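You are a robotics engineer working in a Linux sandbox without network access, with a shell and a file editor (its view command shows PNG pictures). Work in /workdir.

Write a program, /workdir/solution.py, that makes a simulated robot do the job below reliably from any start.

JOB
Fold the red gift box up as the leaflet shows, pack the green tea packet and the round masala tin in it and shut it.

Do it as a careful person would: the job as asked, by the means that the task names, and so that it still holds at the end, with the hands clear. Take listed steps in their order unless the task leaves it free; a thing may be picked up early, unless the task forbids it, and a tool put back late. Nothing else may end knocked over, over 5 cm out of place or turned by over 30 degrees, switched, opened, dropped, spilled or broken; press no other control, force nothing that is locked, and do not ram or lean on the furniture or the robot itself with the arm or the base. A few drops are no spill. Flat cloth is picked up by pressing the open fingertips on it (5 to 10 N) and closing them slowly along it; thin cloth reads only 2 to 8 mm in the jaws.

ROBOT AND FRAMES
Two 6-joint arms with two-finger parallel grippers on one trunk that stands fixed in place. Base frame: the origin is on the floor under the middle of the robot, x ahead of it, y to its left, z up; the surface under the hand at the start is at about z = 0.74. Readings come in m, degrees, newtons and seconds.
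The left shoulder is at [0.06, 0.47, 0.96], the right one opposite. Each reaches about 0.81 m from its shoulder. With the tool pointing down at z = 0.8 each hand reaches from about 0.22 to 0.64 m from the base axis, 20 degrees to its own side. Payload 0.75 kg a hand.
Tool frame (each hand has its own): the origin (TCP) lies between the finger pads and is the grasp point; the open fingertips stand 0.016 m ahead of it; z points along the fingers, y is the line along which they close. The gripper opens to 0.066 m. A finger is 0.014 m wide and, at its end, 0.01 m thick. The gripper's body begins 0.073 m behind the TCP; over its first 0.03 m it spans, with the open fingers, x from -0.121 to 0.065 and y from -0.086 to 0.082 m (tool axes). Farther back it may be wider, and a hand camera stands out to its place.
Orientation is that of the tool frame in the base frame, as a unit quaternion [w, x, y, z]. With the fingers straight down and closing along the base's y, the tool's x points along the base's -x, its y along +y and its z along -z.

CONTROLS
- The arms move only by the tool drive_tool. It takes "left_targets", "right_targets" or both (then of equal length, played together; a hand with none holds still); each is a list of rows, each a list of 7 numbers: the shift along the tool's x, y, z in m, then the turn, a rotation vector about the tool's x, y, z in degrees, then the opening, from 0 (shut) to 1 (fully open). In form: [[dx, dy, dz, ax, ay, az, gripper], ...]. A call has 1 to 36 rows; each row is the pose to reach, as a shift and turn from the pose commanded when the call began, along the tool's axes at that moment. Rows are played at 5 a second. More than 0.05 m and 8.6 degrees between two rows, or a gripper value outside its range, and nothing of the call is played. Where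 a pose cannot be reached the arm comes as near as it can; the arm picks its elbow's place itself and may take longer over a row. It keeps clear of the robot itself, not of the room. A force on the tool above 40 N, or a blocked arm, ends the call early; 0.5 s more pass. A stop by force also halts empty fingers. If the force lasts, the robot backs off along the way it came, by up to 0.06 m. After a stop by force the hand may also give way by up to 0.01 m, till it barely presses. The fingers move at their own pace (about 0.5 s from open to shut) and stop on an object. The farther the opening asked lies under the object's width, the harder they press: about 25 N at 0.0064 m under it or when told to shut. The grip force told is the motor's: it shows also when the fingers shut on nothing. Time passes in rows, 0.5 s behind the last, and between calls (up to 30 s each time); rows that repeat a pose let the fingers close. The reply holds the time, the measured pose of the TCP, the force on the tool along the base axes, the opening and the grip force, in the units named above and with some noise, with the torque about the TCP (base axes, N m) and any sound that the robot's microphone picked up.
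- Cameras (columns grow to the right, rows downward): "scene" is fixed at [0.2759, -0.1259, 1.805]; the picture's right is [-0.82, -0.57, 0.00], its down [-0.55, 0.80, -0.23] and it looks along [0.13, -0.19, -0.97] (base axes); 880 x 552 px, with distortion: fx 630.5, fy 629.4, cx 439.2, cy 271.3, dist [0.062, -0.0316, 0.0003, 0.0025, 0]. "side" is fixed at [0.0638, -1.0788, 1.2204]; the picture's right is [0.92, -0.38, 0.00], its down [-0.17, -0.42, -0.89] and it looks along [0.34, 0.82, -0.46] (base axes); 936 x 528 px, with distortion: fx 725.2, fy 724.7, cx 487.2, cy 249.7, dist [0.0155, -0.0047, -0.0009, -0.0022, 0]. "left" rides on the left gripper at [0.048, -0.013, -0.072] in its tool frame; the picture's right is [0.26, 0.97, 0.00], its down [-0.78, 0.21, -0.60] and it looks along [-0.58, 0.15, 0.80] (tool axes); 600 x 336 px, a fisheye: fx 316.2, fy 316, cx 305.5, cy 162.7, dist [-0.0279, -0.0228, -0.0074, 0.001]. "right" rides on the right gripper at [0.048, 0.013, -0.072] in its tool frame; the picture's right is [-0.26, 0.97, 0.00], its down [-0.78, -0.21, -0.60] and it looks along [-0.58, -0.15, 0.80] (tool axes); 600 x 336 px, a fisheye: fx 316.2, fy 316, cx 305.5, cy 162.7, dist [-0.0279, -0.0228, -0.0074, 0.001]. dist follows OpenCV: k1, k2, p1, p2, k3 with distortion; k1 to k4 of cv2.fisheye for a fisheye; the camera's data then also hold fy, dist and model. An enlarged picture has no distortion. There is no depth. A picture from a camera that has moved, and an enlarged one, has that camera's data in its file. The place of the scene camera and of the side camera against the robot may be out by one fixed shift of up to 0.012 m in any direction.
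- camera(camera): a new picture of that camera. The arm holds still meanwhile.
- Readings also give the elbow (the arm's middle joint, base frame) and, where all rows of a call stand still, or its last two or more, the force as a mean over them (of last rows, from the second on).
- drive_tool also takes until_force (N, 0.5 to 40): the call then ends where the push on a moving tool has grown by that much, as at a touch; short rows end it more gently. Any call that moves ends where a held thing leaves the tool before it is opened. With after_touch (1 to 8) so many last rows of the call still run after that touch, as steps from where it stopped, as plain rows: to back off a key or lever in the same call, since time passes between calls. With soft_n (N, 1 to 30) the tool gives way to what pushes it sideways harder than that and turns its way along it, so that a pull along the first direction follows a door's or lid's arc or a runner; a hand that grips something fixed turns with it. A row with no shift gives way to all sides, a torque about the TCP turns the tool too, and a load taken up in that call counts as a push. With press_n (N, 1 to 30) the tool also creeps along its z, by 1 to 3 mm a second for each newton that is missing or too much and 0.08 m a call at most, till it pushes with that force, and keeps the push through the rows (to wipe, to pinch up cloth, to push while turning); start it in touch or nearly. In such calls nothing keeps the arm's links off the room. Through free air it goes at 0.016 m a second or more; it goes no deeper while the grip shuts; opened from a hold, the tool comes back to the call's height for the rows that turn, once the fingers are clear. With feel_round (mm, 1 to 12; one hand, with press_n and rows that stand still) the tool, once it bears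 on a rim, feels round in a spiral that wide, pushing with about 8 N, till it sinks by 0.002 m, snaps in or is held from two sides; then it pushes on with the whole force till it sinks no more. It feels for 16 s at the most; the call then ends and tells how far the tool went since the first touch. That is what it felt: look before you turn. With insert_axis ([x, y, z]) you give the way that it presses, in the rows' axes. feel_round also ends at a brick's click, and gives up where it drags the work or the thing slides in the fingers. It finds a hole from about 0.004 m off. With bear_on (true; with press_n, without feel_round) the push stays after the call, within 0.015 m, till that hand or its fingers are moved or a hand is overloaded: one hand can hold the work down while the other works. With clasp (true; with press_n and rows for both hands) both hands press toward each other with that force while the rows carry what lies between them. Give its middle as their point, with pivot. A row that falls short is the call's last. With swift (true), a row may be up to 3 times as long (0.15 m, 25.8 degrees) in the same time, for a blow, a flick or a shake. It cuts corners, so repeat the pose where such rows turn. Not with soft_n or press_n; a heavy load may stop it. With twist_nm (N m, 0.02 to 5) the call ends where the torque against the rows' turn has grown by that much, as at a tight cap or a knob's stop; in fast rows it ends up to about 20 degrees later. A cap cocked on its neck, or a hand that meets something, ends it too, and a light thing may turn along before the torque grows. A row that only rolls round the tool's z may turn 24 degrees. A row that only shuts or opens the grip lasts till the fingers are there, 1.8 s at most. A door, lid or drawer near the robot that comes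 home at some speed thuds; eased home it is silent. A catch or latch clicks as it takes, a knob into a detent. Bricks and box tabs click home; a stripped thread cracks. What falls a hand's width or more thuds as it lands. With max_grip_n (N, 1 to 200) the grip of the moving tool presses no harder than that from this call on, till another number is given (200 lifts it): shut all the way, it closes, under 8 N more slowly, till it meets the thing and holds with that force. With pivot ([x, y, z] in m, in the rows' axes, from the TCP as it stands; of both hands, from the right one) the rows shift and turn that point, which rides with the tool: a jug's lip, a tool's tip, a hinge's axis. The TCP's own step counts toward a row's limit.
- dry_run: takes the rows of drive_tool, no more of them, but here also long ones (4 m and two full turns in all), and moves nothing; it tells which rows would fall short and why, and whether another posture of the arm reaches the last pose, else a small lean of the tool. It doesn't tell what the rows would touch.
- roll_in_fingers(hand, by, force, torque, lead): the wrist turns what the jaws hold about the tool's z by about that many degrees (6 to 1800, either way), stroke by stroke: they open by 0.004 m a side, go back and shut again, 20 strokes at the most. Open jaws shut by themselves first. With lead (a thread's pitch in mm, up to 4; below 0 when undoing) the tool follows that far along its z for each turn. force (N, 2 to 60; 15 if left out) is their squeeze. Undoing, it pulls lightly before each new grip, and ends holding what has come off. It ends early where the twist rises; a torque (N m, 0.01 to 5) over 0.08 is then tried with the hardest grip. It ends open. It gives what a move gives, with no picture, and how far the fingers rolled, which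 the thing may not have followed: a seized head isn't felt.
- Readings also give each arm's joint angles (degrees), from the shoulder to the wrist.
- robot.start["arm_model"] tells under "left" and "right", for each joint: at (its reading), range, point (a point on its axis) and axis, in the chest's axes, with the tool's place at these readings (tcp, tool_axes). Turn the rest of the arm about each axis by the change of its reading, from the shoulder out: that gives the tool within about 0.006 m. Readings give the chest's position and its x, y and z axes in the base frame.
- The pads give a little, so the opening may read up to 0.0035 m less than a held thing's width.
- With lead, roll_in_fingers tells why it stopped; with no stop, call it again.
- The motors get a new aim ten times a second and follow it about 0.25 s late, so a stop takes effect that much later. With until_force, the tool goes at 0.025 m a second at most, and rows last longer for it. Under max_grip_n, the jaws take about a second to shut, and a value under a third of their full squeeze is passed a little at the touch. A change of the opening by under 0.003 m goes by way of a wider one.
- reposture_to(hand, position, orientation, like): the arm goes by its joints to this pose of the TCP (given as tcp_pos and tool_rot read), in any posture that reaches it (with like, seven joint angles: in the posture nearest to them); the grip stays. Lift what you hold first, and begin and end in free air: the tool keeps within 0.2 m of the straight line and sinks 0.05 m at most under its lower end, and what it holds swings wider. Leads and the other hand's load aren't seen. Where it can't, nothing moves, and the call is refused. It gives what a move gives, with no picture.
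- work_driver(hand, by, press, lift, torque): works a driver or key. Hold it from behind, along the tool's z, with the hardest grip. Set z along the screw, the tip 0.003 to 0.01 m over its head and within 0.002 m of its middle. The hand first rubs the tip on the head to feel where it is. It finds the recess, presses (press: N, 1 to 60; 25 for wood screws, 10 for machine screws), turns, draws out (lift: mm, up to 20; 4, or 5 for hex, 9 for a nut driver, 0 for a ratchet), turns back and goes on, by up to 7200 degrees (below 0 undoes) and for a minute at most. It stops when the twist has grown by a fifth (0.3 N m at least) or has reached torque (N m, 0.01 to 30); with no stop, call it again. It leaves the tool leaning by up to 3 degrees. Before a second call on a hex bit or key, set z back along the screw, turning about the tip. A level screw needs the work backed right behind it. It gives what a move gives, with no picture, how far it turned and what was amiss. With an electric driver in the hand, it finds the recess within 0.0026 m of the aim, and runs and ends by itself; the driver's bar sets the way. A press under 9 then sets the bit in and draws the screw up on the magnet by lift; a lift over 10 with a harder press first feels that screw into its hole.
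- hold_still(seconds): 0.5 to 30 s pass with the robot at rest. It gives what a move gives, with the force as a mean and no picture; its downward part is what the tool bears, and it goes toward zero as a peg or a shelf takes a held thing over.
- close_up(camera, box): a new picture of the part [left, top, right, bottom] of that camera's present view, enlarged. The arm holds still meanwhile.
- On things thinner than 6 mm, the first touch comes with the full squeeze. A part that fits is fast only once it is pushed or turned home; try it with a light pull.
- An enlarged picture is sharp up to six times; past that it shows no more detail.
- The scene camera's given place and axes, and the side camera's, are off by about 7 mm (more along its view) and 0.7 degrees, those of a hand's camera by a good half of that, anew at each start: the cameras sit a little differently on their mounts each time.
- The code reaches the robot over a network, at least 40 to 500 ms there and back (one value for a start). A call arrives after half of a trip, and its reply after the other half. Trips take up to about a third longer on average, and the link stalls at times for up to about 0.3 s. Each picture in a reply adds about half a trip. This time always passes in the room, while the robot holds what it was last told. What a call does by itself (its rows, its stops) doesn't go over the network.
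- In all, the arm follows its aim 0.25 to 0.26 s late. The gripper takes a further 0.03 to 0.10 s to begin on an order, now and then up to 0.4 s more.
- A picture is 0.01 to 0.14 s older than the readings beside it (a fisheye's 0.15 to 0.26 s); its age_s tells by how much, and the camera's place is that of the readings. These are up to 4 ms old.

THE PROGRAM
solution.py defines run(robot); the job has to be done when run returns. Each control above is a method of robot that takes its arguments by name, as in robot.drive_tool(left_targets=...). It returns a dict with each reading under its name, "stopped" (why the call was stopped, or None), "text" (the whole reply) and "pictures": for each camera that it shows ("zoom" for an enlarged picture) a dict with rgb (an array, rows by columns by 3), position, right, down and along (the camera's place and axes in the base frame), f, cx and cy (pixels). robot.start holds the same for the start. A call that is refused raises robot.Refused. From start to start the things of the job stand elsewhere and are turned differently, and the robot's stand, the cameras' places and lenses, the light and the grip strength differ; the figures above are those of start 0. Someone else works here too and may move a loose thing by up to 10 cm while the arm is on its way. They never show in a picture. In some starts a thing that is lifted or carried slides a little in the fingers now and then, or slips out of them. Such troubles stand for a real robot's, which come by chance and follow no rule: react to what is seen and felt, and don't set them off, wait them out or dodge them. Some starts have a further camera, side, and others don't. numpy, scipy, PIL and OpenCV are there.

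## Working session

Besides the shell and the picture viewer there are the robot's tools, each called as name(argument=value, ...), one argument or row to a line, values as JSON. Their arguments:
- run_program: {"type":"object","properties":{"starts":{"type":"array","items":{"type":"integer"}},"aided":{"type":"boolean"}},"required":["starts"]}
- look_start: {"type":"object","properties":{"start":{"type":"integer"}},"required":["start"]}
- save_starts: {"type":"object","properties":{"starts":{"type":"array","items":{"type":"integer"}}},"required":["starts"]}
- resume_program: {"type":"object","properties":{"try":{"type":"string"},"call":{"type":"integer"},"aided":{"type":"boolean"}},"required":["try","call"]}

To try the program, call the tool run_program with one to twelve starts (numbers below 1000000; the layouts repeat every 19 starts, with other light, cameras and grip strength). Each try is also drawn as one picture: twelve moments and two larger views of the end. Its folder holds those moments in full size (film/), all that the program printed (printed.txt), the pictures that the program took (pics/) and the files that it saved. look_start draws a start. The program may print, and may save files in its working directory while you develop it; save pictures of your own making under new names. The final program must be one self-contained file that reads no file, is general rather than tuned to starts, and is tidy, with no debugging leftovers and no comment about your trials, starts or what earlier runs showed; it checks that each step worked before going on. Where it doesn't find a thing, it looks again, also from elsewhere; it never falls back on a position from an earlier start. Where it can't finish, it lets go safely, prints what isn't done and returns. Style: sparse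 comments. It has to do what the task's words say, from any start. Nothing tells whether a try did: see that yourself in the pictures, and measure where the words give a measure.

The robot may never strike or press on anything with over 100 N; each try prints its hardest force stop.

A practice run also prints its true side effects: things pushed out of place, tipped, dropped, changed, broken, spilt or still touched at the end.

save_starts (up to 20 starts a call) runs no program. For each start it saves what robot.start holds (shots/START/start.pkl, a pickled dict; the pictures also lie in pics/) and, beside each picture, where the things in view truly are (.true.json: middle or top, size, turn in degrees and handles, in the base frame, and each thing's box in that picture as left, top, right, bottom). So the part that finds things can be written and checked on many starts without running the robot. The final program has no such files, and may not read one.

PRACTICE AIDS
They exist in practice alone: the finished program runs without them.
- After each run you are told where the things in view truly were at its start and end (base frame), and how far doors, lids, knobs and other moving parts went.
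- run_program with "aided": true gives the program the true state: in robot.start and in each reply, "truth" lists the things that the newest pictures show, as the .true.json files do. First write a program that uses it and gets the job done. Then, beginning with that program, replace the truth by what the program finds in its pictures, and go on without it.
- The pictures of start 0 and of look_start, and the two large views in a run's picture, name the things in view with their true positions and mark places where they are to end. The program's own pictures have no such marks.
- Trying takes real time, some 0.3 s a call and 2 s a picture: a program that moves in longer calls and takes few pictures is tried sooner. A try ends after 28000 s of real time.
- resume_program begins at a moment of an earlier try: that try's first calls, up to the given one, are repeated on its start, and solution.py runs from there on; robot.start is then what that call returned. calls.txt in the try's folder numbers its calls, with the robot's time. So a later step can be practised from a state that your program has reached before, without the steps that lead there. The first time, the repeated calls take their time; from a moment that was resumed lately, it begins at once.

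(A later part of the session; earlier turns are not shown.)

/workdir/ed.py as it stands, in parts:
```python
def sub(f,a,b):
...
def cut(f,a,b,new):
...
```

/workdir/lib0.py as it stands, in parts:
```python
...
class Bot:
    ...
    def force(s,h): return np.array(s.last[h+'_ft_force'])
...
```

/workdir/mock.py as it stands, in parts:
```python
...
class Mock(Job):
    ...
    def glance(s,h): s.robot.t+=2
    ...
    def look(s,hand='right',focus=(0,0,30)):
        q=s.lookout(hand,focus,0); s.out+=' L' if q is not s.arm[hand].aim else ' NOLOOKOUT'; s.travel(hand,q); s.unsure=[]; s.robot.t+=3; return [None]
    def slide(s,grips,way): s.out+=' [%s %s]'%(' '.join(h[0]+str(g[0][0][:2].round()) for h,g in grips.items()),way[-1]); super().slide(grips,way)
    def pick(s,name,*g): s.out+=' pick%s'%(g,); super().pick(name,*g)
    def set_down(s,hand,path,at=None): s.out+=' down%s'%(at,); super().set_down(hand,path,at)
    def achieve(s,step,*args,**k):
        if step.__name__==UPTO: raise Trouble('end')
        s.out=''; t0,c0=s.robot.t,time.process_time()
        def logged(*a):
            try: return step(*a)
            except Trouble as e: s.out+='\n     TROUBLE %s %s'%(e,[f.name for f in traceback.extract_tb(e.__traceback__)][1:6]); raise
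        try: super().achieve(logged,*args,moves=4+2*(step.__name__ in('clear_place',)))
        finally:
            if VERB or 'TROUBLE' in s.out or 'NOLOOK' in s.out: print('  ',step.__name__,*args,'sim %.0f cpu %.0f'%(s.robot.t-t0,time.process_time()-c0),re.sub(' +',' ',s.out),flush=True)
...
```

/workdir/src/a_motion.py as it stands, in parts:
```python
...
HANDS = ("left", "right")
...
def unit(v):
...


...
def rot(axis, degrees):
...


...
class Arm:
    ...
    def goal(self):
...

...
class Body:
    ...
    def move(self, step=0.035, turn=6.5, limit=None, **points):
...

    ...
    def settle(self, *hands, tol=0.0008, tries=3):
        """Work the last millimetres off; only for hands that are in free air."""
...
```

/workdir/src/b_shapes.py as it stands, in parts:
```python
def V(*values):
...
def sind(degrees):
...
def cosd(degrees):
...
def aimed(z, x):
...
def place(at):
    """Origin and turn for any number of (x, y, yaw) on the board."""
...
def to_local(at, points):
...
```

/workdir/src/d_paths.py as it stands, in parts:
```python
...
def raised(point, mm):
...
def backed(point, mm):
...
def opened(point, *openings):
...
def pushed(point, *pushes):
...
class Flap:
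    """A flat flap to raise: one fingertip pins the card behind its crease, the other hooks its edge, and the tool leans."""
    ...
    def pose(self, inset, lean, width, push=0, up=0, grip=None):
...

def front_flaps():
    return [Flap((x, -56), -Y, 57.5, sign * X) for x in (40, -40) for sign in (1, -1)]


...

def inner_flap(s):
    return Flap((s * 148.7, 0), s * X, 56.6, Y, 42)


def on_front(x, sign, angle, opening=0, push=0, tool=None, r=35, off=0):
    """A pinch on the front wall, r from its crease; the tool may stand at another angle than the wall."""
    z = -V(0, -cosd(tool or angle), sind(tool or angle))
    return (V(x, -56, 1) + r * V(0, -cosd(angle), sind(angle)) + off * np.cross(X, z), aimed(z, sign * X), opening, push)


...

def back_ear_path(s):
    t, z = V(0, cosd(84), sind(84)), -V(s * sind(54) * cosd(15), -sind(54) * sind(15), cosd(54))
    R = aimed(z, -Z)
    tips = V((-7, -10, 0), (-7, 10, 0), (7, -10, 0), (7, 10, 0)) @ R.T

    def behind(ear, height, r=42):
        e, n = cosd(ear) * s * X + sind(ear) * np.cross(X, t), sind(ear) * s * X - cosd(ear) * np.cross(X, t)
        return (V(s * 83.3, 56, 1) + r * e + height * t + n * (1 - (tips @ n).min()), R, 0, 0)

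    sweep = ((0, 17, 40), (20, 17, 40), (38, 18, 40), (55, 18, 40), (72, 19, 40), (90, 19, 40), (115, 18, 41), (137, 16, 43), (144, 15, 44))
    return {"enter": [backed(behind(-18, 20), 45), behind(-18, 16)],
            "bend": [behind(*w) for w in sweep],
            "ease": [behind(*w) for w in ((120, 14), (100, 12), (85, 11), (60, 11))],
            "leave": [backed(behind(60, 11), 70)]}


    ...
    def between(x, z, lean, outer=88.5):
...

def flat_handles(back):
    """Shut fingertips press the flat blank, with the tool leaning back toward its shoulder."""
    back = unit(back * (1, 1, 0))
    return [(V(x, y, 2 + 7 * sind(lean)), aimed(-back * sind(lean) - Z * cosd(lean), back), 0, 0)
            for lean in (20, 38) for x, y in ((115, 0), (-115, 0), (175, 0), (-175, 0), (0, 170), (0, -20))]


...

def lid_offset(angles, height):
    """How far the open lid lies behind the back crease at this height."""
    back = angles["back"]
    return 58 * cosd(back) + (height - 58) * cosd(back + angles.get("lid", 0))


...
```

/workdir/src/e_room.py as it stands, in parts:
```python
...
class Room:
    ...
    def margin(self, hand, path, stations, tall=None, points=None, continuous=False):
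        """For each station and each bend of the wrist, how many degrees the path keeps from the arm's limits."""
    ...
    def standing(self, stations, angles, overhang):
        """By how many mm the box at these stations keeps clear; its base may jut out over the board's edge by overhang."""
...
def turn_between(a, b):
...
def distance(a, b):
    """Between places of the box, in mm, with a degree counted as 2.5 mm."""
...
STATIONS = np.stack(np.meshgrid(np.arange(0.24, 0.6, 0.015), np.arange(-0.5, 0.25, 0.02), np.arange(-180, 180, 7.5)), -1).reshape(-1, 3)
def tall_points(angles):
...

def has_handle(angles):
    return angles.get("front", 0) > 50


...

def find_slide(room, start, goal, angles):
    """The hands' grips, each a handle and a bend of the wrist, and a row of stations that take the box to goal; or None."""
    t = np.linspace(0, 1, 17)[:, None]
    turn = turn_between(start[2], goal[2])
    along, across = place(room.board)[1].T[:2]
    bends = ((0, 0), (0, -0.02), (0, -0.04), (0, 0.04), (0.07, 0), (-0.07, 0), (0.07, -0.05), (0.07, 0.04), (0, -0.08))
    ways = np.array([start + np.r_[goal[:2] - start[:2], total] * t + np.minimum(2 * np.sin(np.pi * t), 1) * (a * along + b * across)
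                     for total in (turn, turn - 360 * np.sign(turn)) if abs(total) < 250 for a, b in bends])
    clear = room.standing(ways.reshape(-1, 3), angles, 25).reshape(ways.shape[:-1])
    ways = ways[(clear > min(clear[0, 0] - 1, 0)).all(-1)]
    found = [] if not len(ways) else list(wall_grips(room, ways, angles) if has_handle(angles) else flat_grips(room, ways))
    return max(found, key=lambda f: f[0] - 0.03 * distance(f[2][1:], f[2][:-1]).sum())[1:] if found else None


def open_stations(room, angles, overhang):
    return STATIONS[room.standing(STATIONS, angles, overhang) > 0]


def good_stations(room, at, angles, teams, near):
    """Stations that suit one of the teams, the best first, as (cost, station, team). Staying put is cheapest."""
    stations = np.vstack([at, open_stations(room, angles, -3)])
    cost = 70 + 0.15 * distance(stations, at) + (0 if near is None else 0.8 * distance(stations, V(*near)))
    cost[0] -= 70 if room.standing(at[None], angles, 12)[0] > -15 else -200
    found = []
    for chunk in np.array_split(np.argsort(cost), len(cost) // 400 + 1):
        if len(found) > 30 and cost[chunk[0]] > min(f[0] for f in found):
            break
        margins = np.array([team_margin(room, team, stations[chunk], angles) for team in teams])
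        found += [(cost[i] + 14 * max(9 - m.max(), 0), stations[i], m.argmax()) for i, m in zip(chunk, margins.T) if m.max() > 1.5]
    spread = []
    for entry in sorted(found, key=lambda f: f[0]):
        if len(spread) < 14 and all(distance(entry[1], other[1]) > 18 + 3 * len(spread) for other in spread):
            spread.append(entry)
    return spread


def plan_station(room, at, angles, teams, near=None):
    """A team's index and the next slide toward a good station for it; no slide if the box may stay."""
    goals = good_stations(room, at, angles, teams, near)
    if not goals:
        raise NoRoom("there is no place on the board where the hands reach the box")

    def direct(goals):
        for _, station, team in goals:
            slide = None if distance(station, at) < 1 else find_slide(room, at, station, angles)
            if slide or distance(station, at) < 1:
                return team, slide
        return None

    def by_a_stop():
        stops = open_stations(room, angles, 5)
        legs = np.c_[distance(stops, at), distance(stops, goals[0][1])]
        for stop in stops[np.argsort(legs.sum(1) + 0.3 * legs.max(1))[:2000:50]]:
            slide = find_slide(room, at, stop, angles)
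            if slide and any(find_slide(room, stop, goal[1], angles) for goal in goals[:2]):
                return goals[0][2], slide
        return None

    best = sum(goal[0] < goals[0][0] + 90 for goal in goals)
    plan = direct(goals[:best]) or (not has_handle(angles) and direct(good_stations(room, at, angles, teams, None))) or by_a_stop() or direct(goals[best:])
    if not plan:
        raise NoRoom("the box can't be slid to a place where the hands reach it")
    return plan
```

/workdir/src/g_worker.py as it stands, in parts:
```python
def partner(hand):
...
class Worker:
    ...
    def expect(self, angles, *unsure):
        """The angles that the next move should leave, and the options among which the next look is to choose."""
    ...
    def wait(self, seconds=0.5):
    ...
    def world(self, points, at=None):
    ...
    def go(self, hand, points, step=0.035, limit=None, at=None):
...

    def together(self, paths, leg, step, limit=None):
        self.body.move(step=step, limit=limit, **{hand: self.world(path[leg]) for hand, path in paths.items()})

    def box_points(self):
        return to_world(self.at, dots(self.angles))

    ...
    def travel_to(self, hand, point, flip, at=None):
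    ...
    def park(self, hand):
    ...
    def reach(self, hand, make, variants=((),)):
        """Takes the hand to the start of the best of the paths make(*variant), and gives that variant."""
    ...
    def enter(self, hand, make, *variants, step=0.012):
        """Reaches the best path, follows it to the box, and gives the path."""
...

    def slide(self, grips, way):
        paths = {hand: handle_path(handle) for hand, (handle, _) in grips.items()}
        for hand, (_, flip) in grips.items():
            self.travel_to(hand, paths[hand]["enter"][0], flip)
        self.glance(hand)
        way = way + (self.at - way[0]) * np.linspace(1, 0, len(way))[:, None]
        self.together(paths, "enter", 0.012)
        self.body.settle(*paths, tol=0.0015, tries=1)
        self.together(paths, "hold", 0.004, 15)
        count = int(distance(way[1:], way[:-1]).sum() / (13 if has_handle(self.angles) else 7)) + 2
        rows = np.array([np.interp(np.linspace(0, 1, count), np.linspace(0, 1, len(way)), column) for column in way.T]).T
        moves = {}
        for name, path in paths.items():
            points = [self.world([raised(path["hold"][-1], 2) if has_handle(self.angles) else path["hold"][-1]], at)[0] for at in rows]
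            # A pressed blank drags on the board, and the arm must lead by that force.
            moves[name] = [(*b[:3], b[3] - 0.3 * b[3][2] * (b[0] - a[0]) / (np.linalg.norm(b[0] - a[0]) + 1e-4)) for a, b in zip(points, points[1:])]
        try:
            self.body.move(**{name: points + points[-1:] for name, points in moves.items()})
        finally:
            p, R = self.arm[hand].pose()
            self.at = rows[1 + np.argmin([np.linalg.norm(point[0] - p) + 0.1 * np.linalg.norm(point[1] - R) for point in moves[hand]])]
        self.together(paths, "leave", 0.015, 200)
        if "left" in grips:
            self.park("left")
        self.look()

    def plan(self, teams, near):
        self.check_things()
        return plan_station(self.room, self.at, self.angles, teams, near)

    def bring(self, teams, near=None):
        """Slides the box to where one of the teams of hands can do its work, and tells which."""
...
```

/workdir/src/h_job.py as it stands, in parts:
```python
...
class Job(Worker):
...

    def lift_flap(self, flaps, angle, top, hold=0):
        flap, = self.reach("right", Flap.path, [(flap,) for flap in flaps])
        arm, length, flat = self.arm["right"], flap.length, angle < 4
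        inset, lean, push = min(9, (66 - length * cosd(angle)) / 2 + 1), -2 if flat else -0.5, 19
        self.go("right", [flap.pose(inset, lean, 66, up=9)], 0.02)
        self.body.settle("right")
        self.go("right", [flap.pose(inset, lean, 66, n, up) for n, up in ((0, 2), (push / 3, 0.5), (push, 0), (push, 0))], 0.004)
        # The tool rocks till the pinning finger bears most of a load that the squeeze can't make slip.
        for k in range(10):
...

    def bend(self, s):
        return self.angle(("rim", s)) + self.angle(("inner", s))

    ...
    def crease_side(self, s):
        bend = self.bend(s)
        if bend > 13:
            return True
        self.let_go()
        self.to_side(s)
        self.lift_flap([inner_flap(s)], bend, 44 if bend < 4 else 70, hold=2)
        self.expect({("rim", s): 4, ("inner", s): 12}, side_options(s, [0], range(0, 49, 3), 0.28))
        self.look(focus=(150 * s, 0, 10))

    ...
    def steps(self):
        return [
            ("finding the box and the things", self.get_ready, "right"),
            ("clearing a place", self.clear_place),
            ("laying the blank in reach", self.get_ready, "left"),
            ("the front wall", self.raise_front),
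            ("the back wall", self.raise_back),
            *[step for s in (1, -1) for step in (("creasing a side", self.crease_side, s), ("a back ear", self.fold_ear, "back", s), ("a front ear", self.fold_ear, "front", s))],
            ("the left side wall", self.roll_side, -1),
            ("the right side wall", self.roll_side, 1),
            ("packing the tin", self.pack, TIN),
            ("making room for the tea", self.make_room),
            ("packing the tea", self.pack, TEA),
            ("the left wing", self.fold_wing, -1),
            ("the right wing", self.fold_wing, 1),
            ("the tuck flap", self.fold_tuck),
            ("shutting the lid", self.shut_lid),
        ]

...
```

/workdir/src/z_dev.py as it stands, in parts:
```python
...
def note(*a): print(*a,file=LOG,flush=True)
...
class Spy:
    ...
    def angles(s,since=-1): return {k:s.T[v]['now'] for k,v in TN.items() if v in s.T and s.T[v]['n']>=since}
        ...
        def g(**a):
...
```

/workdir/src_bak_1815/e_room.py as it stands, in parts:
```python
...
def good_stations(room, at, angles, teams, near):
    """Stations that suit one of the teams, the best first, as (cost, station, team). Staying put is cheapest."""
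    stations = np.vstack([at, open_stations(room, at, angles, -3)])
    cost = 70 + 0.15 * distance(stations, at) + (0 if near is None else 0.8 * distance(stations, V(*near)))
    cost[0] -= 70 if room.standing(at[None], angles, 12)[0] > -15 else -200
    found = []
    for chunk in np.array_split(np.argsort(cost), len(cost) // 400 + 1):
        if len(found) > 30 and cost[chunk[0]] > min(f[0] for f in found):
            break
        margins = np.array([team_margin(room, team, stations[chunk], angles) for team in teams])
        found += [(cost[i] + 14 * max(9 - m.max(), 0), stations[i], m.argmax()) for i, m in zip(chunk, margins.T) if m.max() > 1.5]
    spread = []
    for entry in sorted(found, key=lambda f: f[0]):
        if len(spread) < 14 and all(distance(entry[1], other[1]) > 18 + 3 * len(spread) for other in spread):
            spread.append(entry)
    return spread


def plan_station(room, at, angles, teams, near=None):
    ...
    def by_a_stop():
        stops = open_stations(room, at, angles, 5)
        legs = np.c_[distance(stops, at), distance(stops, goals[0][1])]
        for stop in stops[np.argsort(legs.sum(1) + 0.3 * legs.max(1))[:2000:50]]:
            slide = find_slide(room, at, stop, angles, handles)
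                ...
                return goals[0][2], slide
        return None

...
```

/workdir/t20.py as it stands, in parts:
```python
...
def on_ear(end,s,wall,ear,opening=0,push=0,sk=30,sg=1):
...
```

```bash
cd /workdir; cat ed.py; cat > p1.py <<'EOF'
from ed import *
cut(D,'def front_flaps():','def inner_flap(s):','''END = {"front": -1, "back": 1}


def ear_flaps(wall, s):
    return [Flap((s * 83.3, END[wall] * 79), s * X, 52, sign * END[wall] * Y) for sign in (-1, 1)]


''')
cut(D,'def on_front(','def back_ear_path(s):','''def on_ear(wall, s, angle, ear, opening=0, push=0, skew=30, sign=1):
    t = V(0, END[wall] * cosd(angle), sind(angle))
    e = cosd(ear) * s * X + sind(ear) * END[wall] * np.cross(X, t)
    return (V(s * 83.3, END[wall] * 56, 1) + 33 * t + 29 * e, aimed(-cosd(skew) * e - sind(skew) * t, -sign * t), opening, push)


def ear_grip(wall, s, ear, skew=30, sign=1):
    """Pinches a lifted ear of a wall that lies flat."""
    held = on_ear(wall, s, 0, 56, 0, 0, skew, sign)
    R, across = held[1], V(-s * sind(56), 0, cosd(56))
    p = V(s * (83.3 + 40 * cosd(ear)), END[wall] * (89 + skew / 5), 1 + 40 * sind(ear)) + 10 * R[:, 2]
    entry = (p + 5 * across, R, 28, 0)
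    shut = [(p + off * across, R, g, 0) for off, g in ((2, 20), (1, 12), (1, 0), (2, 0), (3, 0))]
    return {"enter": [backed(entry, 42), entry],
            "hold": shut + pushed(held, 2, 2) + opened(held, 6, 6, 0, 0, 0),
            "leave": opened(held, 0, 14, 28) + [entry, backed(entry, 42)]}


def end_wall_path(wall, s, angle, ear):
    """By its ear the wall is bent well past upright, since it springs back."""
    turns = V(0, 15, 30, 60, 80, 95, 115, 134, 142, 146)
    ears = V(56, 52, 45, 25, 5, -5, -12, -20, -26, -28)
    entry, free = on_ear(wall, s, angle, ear, 30), on_ear(wall, s, 86, 0)
    grip = ear_grip(wall, s, ear) if angle < 20 else {"enter": [backed(entry, 42), entry], "hold": opened(entry, 20, 10, 0, 0, 0)}
    return {"enter": grip["enter"],
            "shut": grip["hold"],
            "bend": [on_ear(wall, s, a, e, 0, 1 if a < 140 else 4) for a, e in zip(turns, ears) if a > angle + 5],
            "ease": [on_ear(wall, s, a, e) for a, e in ((134, -20), (115, -12), (95, -5))] + [free],
            "leave": opened(free, 20, 36, 36) + [backed(opened(free, 36)[0], 50)]}


''')
cut(D,'def flat_handles(back):','def lid_offset(','''def lifted_ears(angles):
    return [(wall, s) for wall in END for s in (1, -1) if angles.get(wall, 0) < 20 < angles.get((wall + " ear", s), 0)]


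def has_handle(angles):
    return angles.get("front", 0) > 50 or bool(lifted_ears(angles))


def handle_paths(angles, back):
    """Holds to slide the box by: its front wall, a lifted ear, or else the flat card, with the tool leaning back."""
    if angles.get("front", 0) > 50:
        S = rot(X, 90 - angles["front"])
        points = [(V(s * 28, -56, 1) + S @ V(0, 0, 37), S @ aimed(V(-s * sind(tilt), 0, -cosd(tilt)), sign * X), 30, 0)
                  for tilt in (0, 28) for s in (1, -1) for sign in (1, -1)]
        return [{"enter": [raised(p, 50), p], "hold": opened(p, 15, 0, 0, 0, 0), "leave": opened(p, 0, 15, 30, 30) + [raised(p, 50)]} for p in points]
    if has_handle(angles):
        return [ear_grip(wall, s, angles[wall + " ear", s], skew, sign) for wall, s in lifted_ears(angles) for skew in (0, 30, -20) for sign in (1, -1)]
    back = unit(back * (1, 1, 0))
    points = [(V(x, y, 2 + 7 * sind(lean)), aimed(-back * sind(lean) - Z * cosd(lean), back), 0, 0)
              for lean in (20, 38) for x, y in ((0, 20), (115, 0), (-115, 0), (0, 170), (175, 0), (-175, 0))]
    return [{"enter": [raised(p, 45), raised(p, 7)], "hold": pushed(p, 0, 6, 12, 12), "leave": [*pushed(p, 5, 0), raised(p, 40)]} for p in points]


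''')
cut(E,'def has_handle(angles):','def find_slide(','')
cut(E,'def find_slide(','def good_stations(','''def find_slide(room, start, goal, angles):
    """A hand, its hold, the bend of its wrist and a row of stations that take the box to goal; or None."""
    t = np.linspace(0, 1, 17)[:, None]
    turn = turn_between(start[2], goal[2])
    along, across = place(room.board)[1].T[:2]
    bends = ((0, 0), (0, -0.02), (0, -0.04), (0, 0.04), (0.07, 0), (-0.07, 0), (0.07, -0.05), (0.07, 0.04), (0, -0.08))
    ways = np.array([start + np.r_[goal[:2] - start[:2], total] * t + np.minimum(2 * np.sin(np.pi * t), 1) * (a * along + b * across)
                     for total in (turn, turn - 360 * np.sign(turn)) if abs(total) < 250 for a, b in bends])
    clear = room.standing(ways.reshape(-1, 3), angles, 25).reshape(ways.shape[:-1])
    ways, found = ways[(clear > min(clear[0, 0] - 3, 0)).all(-1)], []
    for hand in HANDS if len(ways) else ():
        for k, path in enumerate(handle_paths(angles, to_local(ways[0, 8], room.arms[hand].shoulder)[0])):
            margins = room.margin(hand, path["hold"][-1:], ways, tall_points(angles), continuous=True).min(1)
            if margins.max() > 1.5:
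                margins = np.minimum(margins, room.margin(hand, path["enter"][:1], ways[:, [0, -1]]).min(1) + 1.5)
            for way, flip in np.argwhere(margins > 1.5):
                merit = min(margins[way, flip], 12) - 0.3 * k - 2 * flip - 20 * (hand == "left") - 0.03 * distance(ways[way, 1:], ways[way, :-1]).sum()
                found.append((merit, hand, path, flip, ways[way]))
    return max(found, key=lambda f: f[0])[1:] if found else None


def open_stations(room, at, angles, overhang):
    """Without a handle the box can be slid but not turned."""
    stations = STATIONS if has_handle(angles) else STATIONS[STATIONS[:, 2] == 0] + at * Z
    return stations[room.standing(stations, angles, overhang) > 0]


''')
sub(E,'open_stations(room, angles, -3)','open_stations(room, at, angles, -3)')
sub(E,'open_stations(room, angles, 5)','open_stations(room, at, angles, 5)')
sub(E,' or (not has_handle(angles) and direct(good_stations(room, at, angles, teams, None))) or by_a_stop()',' or by_a_stop()')
cut(G,'    def together(','    def box_points(','')
cut(G,'    def slide(self','    def plan(self','''    def slide(self, hand, path, flip, way):
        self.park(partner(hand))
        self.travel_to(hand, path["enter"][0], flip)
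        self.glance(hand)
        way = way + (self.at - way[0]) * np.linspace(1, 0, len(way))[:, None]
        self.go(hand, path["enter"][:1])
        self.body.settle(hand, tol=0.0015, tries=2)
        self.go(hand, path["enter"][1:], 0.012)
        self.go(hand, path["hold"], 0.004, 15)
        held, flat = path["hold"][-1], not has_handle(self.angles)
        count = int(distance(way[1:], way[:-1]).sum() / (7 if flat else 13)) + 2
        rows = np.array([np.interp(np.linspace(0, 1, count), np.linspace(0, 1, len(way)), column) for column in way.T]).T
        points = [self.world([held if flat else raised(held, 2)], at)[0] for at in rows]
        # A pressed blank drags on the board, and the arm must lead by that force.
        points = [(*b[:3], b[3] - 0.3 * b[3][2] * (b[0] - a[0]) / (np.linalg.norm(b[0] - a[0]) + 1e-4)) for a, b in zip(points, points[1:])]
        try:
            self.body.move(**{hand: points + points[-1:]})
        finally:
            p, R = self.arm[hand].pose()
            self.at = rows[1 + np.argmin([np.linalg.norm(point[0] - p) + 0.1 * np.linalg.norm(point[1] - R) for point in points])]
        self.go(hand, path["leave"], 0.015, 200)
        if hand == "left":
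            self.park(hand)
        self.look()

''')
cut(H,'    def lift_flap(','    def bend(self','''    def lift_flap(self, flaps, angle):
        flap, = self.reach("right", Flap.path, [(flap,) for flap in flaps])
        arm, length = self.arm["right"], flap.length
        inset, lean, push = min(9, (66 - length * cosd(angle)) / 2 + 1.5), -2.2 if angle < 7 else -0.6, 19
        self.go("right", [flap.pose(inset, lean, 66, up=9)], 0.02)
        self.body.settle("right")
        self.go("right", [flap.pose(inset, lean, 66, n, up) for n, up in ((0, 2), (push / 3, 0.5), (push, 0), (push, 0))], 0.004)
        # The tool rocks till the pinning finger bears enough of a load that the squeeze can't make slip.
        for k in range(8):
            pinned = k > 0 and (lean > -1 or arm.torque @ place(self.at)[1] @ flap.axis < 0.15)
            if pinned and (arm.force[2] > 18.5 or push >= 30):
                break
            lean, push = lean + 0.25 * (not pinned), min(push + 0.7 * (21.5 - arm.force[2]) * (k > 0), 30)
            self.go("right", [flap.pose(inset, lean, 66, push)])
        self.go("right", [flap.pose(inset, lean, 66, push, 0, length * cosd(angle) + inset - 10)] * 4, limit=10)
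        inset = np.clip(1000 * arm.width + 1 - length * cosd(angle), 0, 14)

        def edge(a):
            return V(inset + 10 + length * cosd(a), length * sind(a) - 1)

        # The edge creeps off the fingertip, so the lift is brisk.
        up, rows = edge(angle) @ (-sind(lean), cosd(lean)), []
        for e in map(edge, np.arange(angle + 8, 85, 8)):
            lean, width = np.degrees(np.arctan2(e[1], e[0]) - np.arcsin(up / np.linalg.norm(e))), np.sqrt(e @ e - up * up) - 10
            rows.append(flap.pose(inset, lean, width, np.interp(lean, (10, 40), (0.9 * push, 0.72 * push)), 0, max(width - 11, 0)))
            if lean > flap.lean:
                break
        self.body.move(turn=8, right=self.world(rows))
        self.wait(1.5)
        free = [flap.pose(inset, lean, *w) for w in ((width, 5), (width / 2 + 33, 5), (66, 5), (66, 0, 5), (66, 0, 10))]
        self.go("right", free + [backed(free[-1], 20), backed(free[-1], 40)], limit=200)

    def raise_wall(self, wall):
        """An ear is lifted and serves as the handle."""
        angle = self.angle(wall)
        if angle > 80:
            return True
        ears = {s: self.angle((wall + " ear", s)) for s in (1, -1)}
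        sides = [s for s in ears if ears[s] > max(6, ears[-s]) and angle < 20] or list(ears)
        lifted = {s: angle >= 20 or ears[s] > 24 for s in sides}
        teams = [[("right", [end_wall_path(wall, s, angle, ears[s] if lifted[s] else 32)])] * bool(lifted[s] or wall == "back")
                 + [("right", [flap.path() for flap in ear_flaps(wall, s)])] * (not lifted[s]) for s in sides]
        s = sides[self.bring(teams, (0.35, -0.15, -104) if wall == "back" else (0.39, -0.14, -60) if has_handle(self.angles) else None)]
        ear = wall + " ear", s
        if lifted[s]:
            path = self.enter("right", end_wall_path, (wall, s, angle, ears[s]))
            self.expect({wall: 85, ear: 0}, between(wall, 0, 100, 2), between(ear, -24, 60, 4))
            self.go("right", path["shut"], 0.004)
            self.body.move(turn=5, right=self.world(path["bend"]))
            self.wait(6)
            self.go("right", path["ease"] + path["leave"])
        else:
            self.expect({}, between(ear, 0, 60))
            self.lift_flap(ear_flaps(wall, s), ears[s])
            self.expect({ear: 28})
        self.look(focus=(60 * s, 50 * END[wall], 30))

''')
sub(H,'self.lift_flap([inner_flap(s)], bend, 44 if bend < 4 else 70, hold=2)','self.lift_flap([inner_flap(s)], bend)')
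sub(H,'("the front wall", self.raise_front),\n            ("the back wall", self.raise_back),','("the front wall", self.raise_wall, "front"),\n            ("the back wall", self.raise_wall, "back"),')
sub(Z,'''    def slide(s,grips,way):
        note('  slide',s.robot.n,*['%s %s %d'%(h,g[0][0].round(),g[1]) for h,g in grips.items()],way[0],way[-1]); super().slide(grips,way)''','''    def slide(s,h,path,flip,way):
        note('  slide',s.robot.n,h,path['hold'][-1][0].round(),flip,way[0],way[-1]); super().slide(h,path,flip,way)''')
sub('mock.py',"def slide(s,grips,way): s.out+=' [%s %s]'%(' '.join(h[0]+str(g[0][0][:2].round()) for h,g in grips.items()),way[-1]); super().slide(grips,way)","def slide(s,h,path,flip,way): s.out+=' [%s %s]'%(h[0]+str(path['hold'][-1][0][:2].round()),way[-1]); super().slide(h,path,flip,way)")
sub('mock.py',"moves=4+2*(step.__name__ in('clear_place',))","moves=4+2*(step.__name__ in('clear_place',))")
EOF
python3 p1.py; grep -n "lean=46" src/d_paths.py; cat src/b_shapes.py | sed -n 1,136p | grep -n "def \|^[A-Z]" ; export OMP_NUM_THREADS=1; (UPTO=crease_side python3 mock.py -v 0 1 2 3 4 5 6 7 8 9 > v/m1.txt 2>&1 &  UPTO=crease_side python3 mock.py -v 10 11 12 13 14 15 16 17 18 > v/m2.txt 2>&1; wait); cat v/m1.txt v/m2.txt | grep -v -E "get_ready|Stopped: end|total|clear_place sim 0" | cut -c1-210
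```

```text
def sub(f,a,b):
    f='/workdir/src/'+f if '/' not in f else f
    s=open(f).read(); assert s.count(a)==1,(f,a,s.count(a)); open(f,'w').write(s.replace(a,b))
def cut(f,a,b,new):
    f='/workdir/src/'+f if '/' not in f else f
    s=open(f).read(); assert s.count(a)==1,(f,a,s.count(a)); i=s.index(a); j=s.index(b,i) if b else len(s); open(f,'w').write(s[:i]+new+s[j:])
A,B,C,D,E,F,G,H,Z='a_motion.py b_shapes.py c_vision.py d_paths.py e_room.py f_eyes.py g_worker.py h_job.py z_dev.py'.split()
24:    def __init__(self, hinge, out, length, tool_x, lean=46):
3:def V(*values):
7:def sind(degrees):
11:def cosd(degrees):
15:def aimed(z, x):
20:def both_halves(half):
24:def blank():
48:PANELS = blank()
51:def unfold(angles):
61:def lineage(name):
65:def rim_points(outline, gap):
75:def strew(outline, gap):
83:def label_map():
90:NAMES = list(PANELS)
91:DOTS = [strew(panel[3], 22) for panel in PANELS.values()]
92:EDGES = np.vstack([np.insert(rim_points(panel[3], 5), 4, k, 1) for k, panel in enumerate(PANELS.values())])
93:LABELS = label_map()
94:THINGS = {"round masala tin": [(28 * cosd(a), 28 * sind(a)) for a in range(0, 360, 15)],
96:TIN, TEA = THINGS
99:def dots(angles):
103:def place(at):
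109:def to_world(at, mm):
114:def to_local(at, points):
119:def gripper(opening, load=False):
129:def gap_to(blocks, points):
135:def corners(blocks):
LAYOUT 0
   clear_place sim 77 cpu 11  pick('right', 330, 15, 0) down[ 0.138 -0.761 60. ] pick('right', 0, 15, 0) down[ 0.244 -0.654 210. ]
   raise_wall front sim 32 cpu 2  L
Traceback (most recent call last):
  File "/workdir/mock.py", line 60, in <module>
  File "/workdir/src/h_job.py", line 406, in work
    self.achieve(step, *args)
    ~~~~~~~~~~~~^^^^^^^^^^^^^
  File "/workdir/mock.py", line 51, in achieve
    try: super().achieve(logged,*args,moves=4+2*(step.__name__ in('clear_place',)))
         ~~~~~~~~~~~~~~~^^^^^^^^^^^^^^^^^^^^^^^^^^^^^^^^^^^^^^^^^^^^^^^^^^^^^^^^^^^
  File "/workdir/src/h_job.py", line 368, in achieve
    if step(*args):
       ~~~~^^^^^^^
  File "/workdir/mock.py", line 49, in logged
    try: return step(*a)
                ~~~~^^^^
  File "/workdir/src/h_job.py", line 79, in raise_wall
    s = sides[self.bring(teams, (0.35, -0.15, -104) if wall == "back" else (0.39, -0.14, -60) if has_handle(self.angles) else None)]
              ~~~~~~~~~~^^^^^^^^^^^^^^^^^^^^^^^^^^^^^^^^^^^^^^^^^^^^^^^^^^^^^^^^^^^^^^^^^^^^^^^^^^^^^^^^^^^^^^^^^^^^^^^^^^^^^^^^^^^
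  File "/workdir/src/g_worker.py", line 271, in bring
    self.slide(*slide)
    ~~~~~~~~~~^^^^^^^^
TypeError: Mock.slide() takes 3 positional arguments but 5 were given
LAYOUT 10
   clear_place sim 44 cpu 4  pick('left', 330, 15, 0) down[0.456 0.114 0. ]
   raise_wall front sim 31 cpu 10  L
Traceback (most recent call last):
  File "/workdir/mock.py", line 60, in <module>
  File "/workdir/src/h_job.py", line 406, in work
    self.achieve(step, *args)
    ~~~~~~~~~~~~^^^^^^^^^^^^^
  File "/workdir/mock.py", line 51, in achieve
    try: super().achieve(logged,*args,moves=4+2*(step.__name__ in('clear_place',)))
         ~~~~~~~~~~~~~~~^^^^^^^^^^^^^^^^^^^^^^^^^^^^^^^^^^^^^^^^^^^^^^^^^^^^^^^^^^^
  File "/workdir/src/h_job.py", line 368, in achieve
    if step(*args):
       ~~~~^^^^^^^
  File "/workdir/mock.py", line 49, in logged
    try: return step(*a)
                ~~~~^^^^
  File "/workdir/src/h_job.py", line 79, in raise_wall
    s = sides[self.bring(teams, (0.35, -0.15, -104) if wall == "back" else (0.39, -0.14, -60) if has_handle(self.angles) else None)]
              ~~~~~~~~~~^^^^^^^^^^^^^^^^^^^^^^^^^^^^^^^^^^^^^^^^^^^^^^^^^^^^^^^^^^^^^^^^^^^^^^^^^^^^^^^^^^^^^^^^^^^^^^^^^^^^^^^^^^^
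  File "/workdir/src/g_worker.py", line 271, in bring
    self.slide(*slide)
    ~~~~~~~~~~^^^^^^^^
TypeError: Mock.slide() takes 3 positional arguments but 5 were givenTraceback (most recent call last):
  File "/workdir/p1.py", line 188, in <module>
    sub('mock.py',"def slide(s,grips,way): s.out+=' [%s %s]'%(' '.join(h[0]+str(g[0][0][:2].round()) for h,g in grips.items()),way[-1]); super().slide(grips,way)","def slide(s,h,path,flip,way): s.out+=' [%s %s]'%(h[0]+str(path['hold'][-1][0][:2].round()),way[-1]); super().slide(h,path,flip,way)")
    ~~~^^^^^^^^^^^^^^^^^^^^^^^^^^^^^^^^^^^^^^^^^^^^^^^^^^^^^^^^^^^^^^^^^^^^^^^^^^^^^^^^^^^^^^^^^^^^^^^^^^^^^^^^^^^^^^^^^^^^^^^^^^^^^^^^^^^^^^^^^^^^^^^^^^^^^^^^^^^^^^^^^^^^^^^^^^^^^^^^^^^^^^^^^^^^^^^^^^^^^^^^^^^^^^^^^^^^^^^^^^^^^^^^^^^^^^^^^^^^^^^^^^^^^^^^^^^^^^^^^^^^^^^^^^^^^^^^^^^^^^^^^^^^^^^^^^
  File "/workdir/ed.py", line 3, in sub
    s=open(f).read(); assert s.count(a)==1,(f,a,s.count(a)); open(f,'w').write(s.replace(a,b))
      ~~~~^^^
FileNotFoundError: [Errno 2] No such file or directory: '/workdir/src/mock.py'
```

```bash
cd /workdir && ls && cat mock.py && wc src/*.py
```

```text
an1.py
an2.py
an3.py
an4.py
calib
e1.py
e10.py
e11.py
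e12.py
e13.py
e14.py
e15.py
e16.py
e17.py
e18.py
e19.py
e2.py
e20.py
e21.py
e22.py
e23.py
e24.py
e25.py
e26.py
e27.py
e28.py
e29.py
e3.py
e30.py
e31.py
e32.py
e33.py
e34.py
e35.py
e36.py
e37.py
e38.py
e39.py
e4.py
e40.py
e41.py
e42.py
e43.py
e44.py
e5.py
e50.py
e51.py
e52.py
e53.py
e54.py
e55.py
e6.py
e60.py
e61.py
e62.py
e63.py
e64.py
e65.py
e7.py
e8.py
e9.py
ed.py
fits.pkl
kin.py
lg.sh
lib0.py
loc.py
log.txt
mk.sh
mkcal.py
mock.py
montage.py
p1.py
pics
rect.py
runs
shots
solution.py
src
src_bak_1815
src_bak_1935
src_old_dev.py
start0
t1.py
t10.py
t10b.py
t11.py
t12.py
t13.py
t14.py
t15.py
t16.py
t17.py
t18.py
t19.py
t2.py
t20.py
t3.py
t4.py
t5.py
t6.py
t7.py
t8.py
t9.py
tal.sh
v
vis.py
from loc import *
import traceback
_g={}
for _f in sorted(glob.glob('/workdir/src/[a-y]_*.py')): exec(compile(open(_f).read(),_f,'exec'))
class Fake:
    class Refused(Exception): pass
    def __init__(s,n):
        s.start=load(n); s.r={k:v for k,v in s.start.items() if k!='pictures'}; s.a={h:Arm(s.start,h) for h in HANDS}; s.t=0; s.n=0; s.min={h:0 for h in HANDS}
        s.r.update(text='',stopped=None)
    def put(s,h,p,R,q=None):
        a=s.a[h]; q=a.nearest(p+TIP*R[:,2],R,a.q if q is None else q)[0]; x,y,z,w=Rot.from_matrix(R).as_quat()
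        s.r.update({h+'_tcp_pos':p,h+'_tool_rot':[w,x,y,z],h+'_joint angles':np.insert(np.degrees(q*a.sign),2,0)}); a.read(s.r)
    def drive_tool(s,max_grip_n=None,**k):
        for key,rows in k.items():
            h=key.split('_')[0]; p0,R0=s.a[h].told; p0=p0-TIP*R0[:,2]; last=np.zeros(7); assert 1<=len(rows)<=36
            for r in rows:
                r=np.array(r); assert np.linalg.norm(r[:3]-last[:3])<.0501,('step',r,last)
                assert np.degrees(np.linalg.norm(log(exp(np.radians(last[3:6])).T@exp(np.radians(r[3:6])))))<8.6; last=r
                s.put(h,p0+R0@r[:3],R0@exp(np.radians(r[3:6])))
            s.r[h+'_grip_width']=max(r[6]*OPEN,s.min[h])
        s.t+=len(rows)/5+.8; s.n+=1; return dict(s.r)
    def reposture_to(s,hand,position,orientation,like):
        w,x,y,z=orientation; s.put(hand,np.array(position),Rot.from_quat([x,y,z,w]).as_matrix(),np.radians(like)[JOINTS]*s.a[hand].sign); s.t+=5; s.n+=1; return dict(s.r)
    def hold_still(s,seconds): s.t+=seconds+.3; s.n+=1; return dict(s.r)
    def camera(s,camera): s.t+=.5; s.n+=1; return {'pictures':s.start['pictures']}
def find_thing(view,name,near,span,height=0): return V(*near),.9
Body.settle=lambda s,*a,**k: setattr(s.robot,'t',s.robot.t+1.5)
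class Mock(Job):
    def find_blank(s): return None
    def calibrate(s,hand):
        s.park(partner(hand)); s.park(hand); s.find_blank(); vs=s.viewpoints(hand,15 if hand=='right' else 11); s.out+=' %d views'%len(vs)
        for q in vs: s.travel(hand,q,OPEN)
        s.park(hand); s.calibrated.add(hand)
    def find_thing(s,name):
        if name in s.room.things: s.out+=' RAKED'; s.room.things[name]=s.room.things[name]+(-.06,.035,0)
        else: s.room.things[name]=tat(s.T[name])
    def check_things(s): pass
    def glance(s,h): s.robot.t+=2
    def has(s,h,n): return True
    def look(s,hand='right',focus=(0,0,30)):
        q=s.lookout(hand,focus,0); s.out+=' L' if q is not s.arm[hand].aim else ' NOLOOKOUT'; s.travel(hand,q); s.unsure=[]; s.robot.t+=3; return [None]
    def slide(s,grips,way): s.out+=' [%s %s]'%(' '.join(h[0]+str(g[0][0][:2].round()) for h,g in grips.items()),way[-1]); super().slide(grips,way)
    def pick(s,name,*g): s.out+=' pick%s'%(g,); super().pick(name,*g)
    def set_down(s,hand,path,at=None): s.out+=' down%s'%(at,); super().set_down(hand,path,at)
    def achieve(s,step,*args,**k):
        if step.__name__==UPTO: raise Trouble('end')
        s.out=''; t0,c0=s.robot.t,time.process_time()
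        def logged(*a):
            try: return step(*a)
            except Trouble as e: s.out+='\n     TROUBLE %s %s'%(e,[f.name for f in traceback.extract_tb(e.__traceback__)][1:6]); raise
        try: super().achieve(logged,*args,moves=4+2*(step.__name__ in('clear_place',)))
        finally:
            if VERB or 'TROUBLE' in s.out or 'NOLOOK' in s.out: print('  ',step.__name__,*args,'sim %.0f cpu %.0f'%(s.robot.t-t0,time.process_time()-c0),re.sub(' +',' ',s.out),flush=True)
VERB='-v' in sys.argv
import os; UPTO=os.environ.get('UPTO')
if __name__=='__main__':
  for n in map(int,[a for a in sys.argv[1:] if a!='-v']):
    r=Fake(n); j=Mock(r); j.T={**truth(n%19+19*(n<19)),**truth(n)}; j.at=tat(j.T['red gift box']); j.room.board=tat(j.T['grey work board']); c0=time.process_time()
    j.eyes.view=lambda *a,**k: None
    print('LAYOUT',n,flush=True); j.work(); print('  total sim %.0f calls %d cpu %.0f'%(r.t,r.n,time.process_time()-c0),flush=True)
   276   1602  11636 src/a_motion.py
   136    745   5318 src/b_shapes.py
   274   2189  15422 src/c_vision.py
   304   2406  14825 src/d_paths.py
   225   1543  11950 src/e_room.py
    91    615   5059 src/f_eyes.py
   338   1863  16432 src/g_worker.py
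   410   2241  20901 src/h_job.py
   126    535   8151 src/z_dev.py
  2180  13739 109694 total
```

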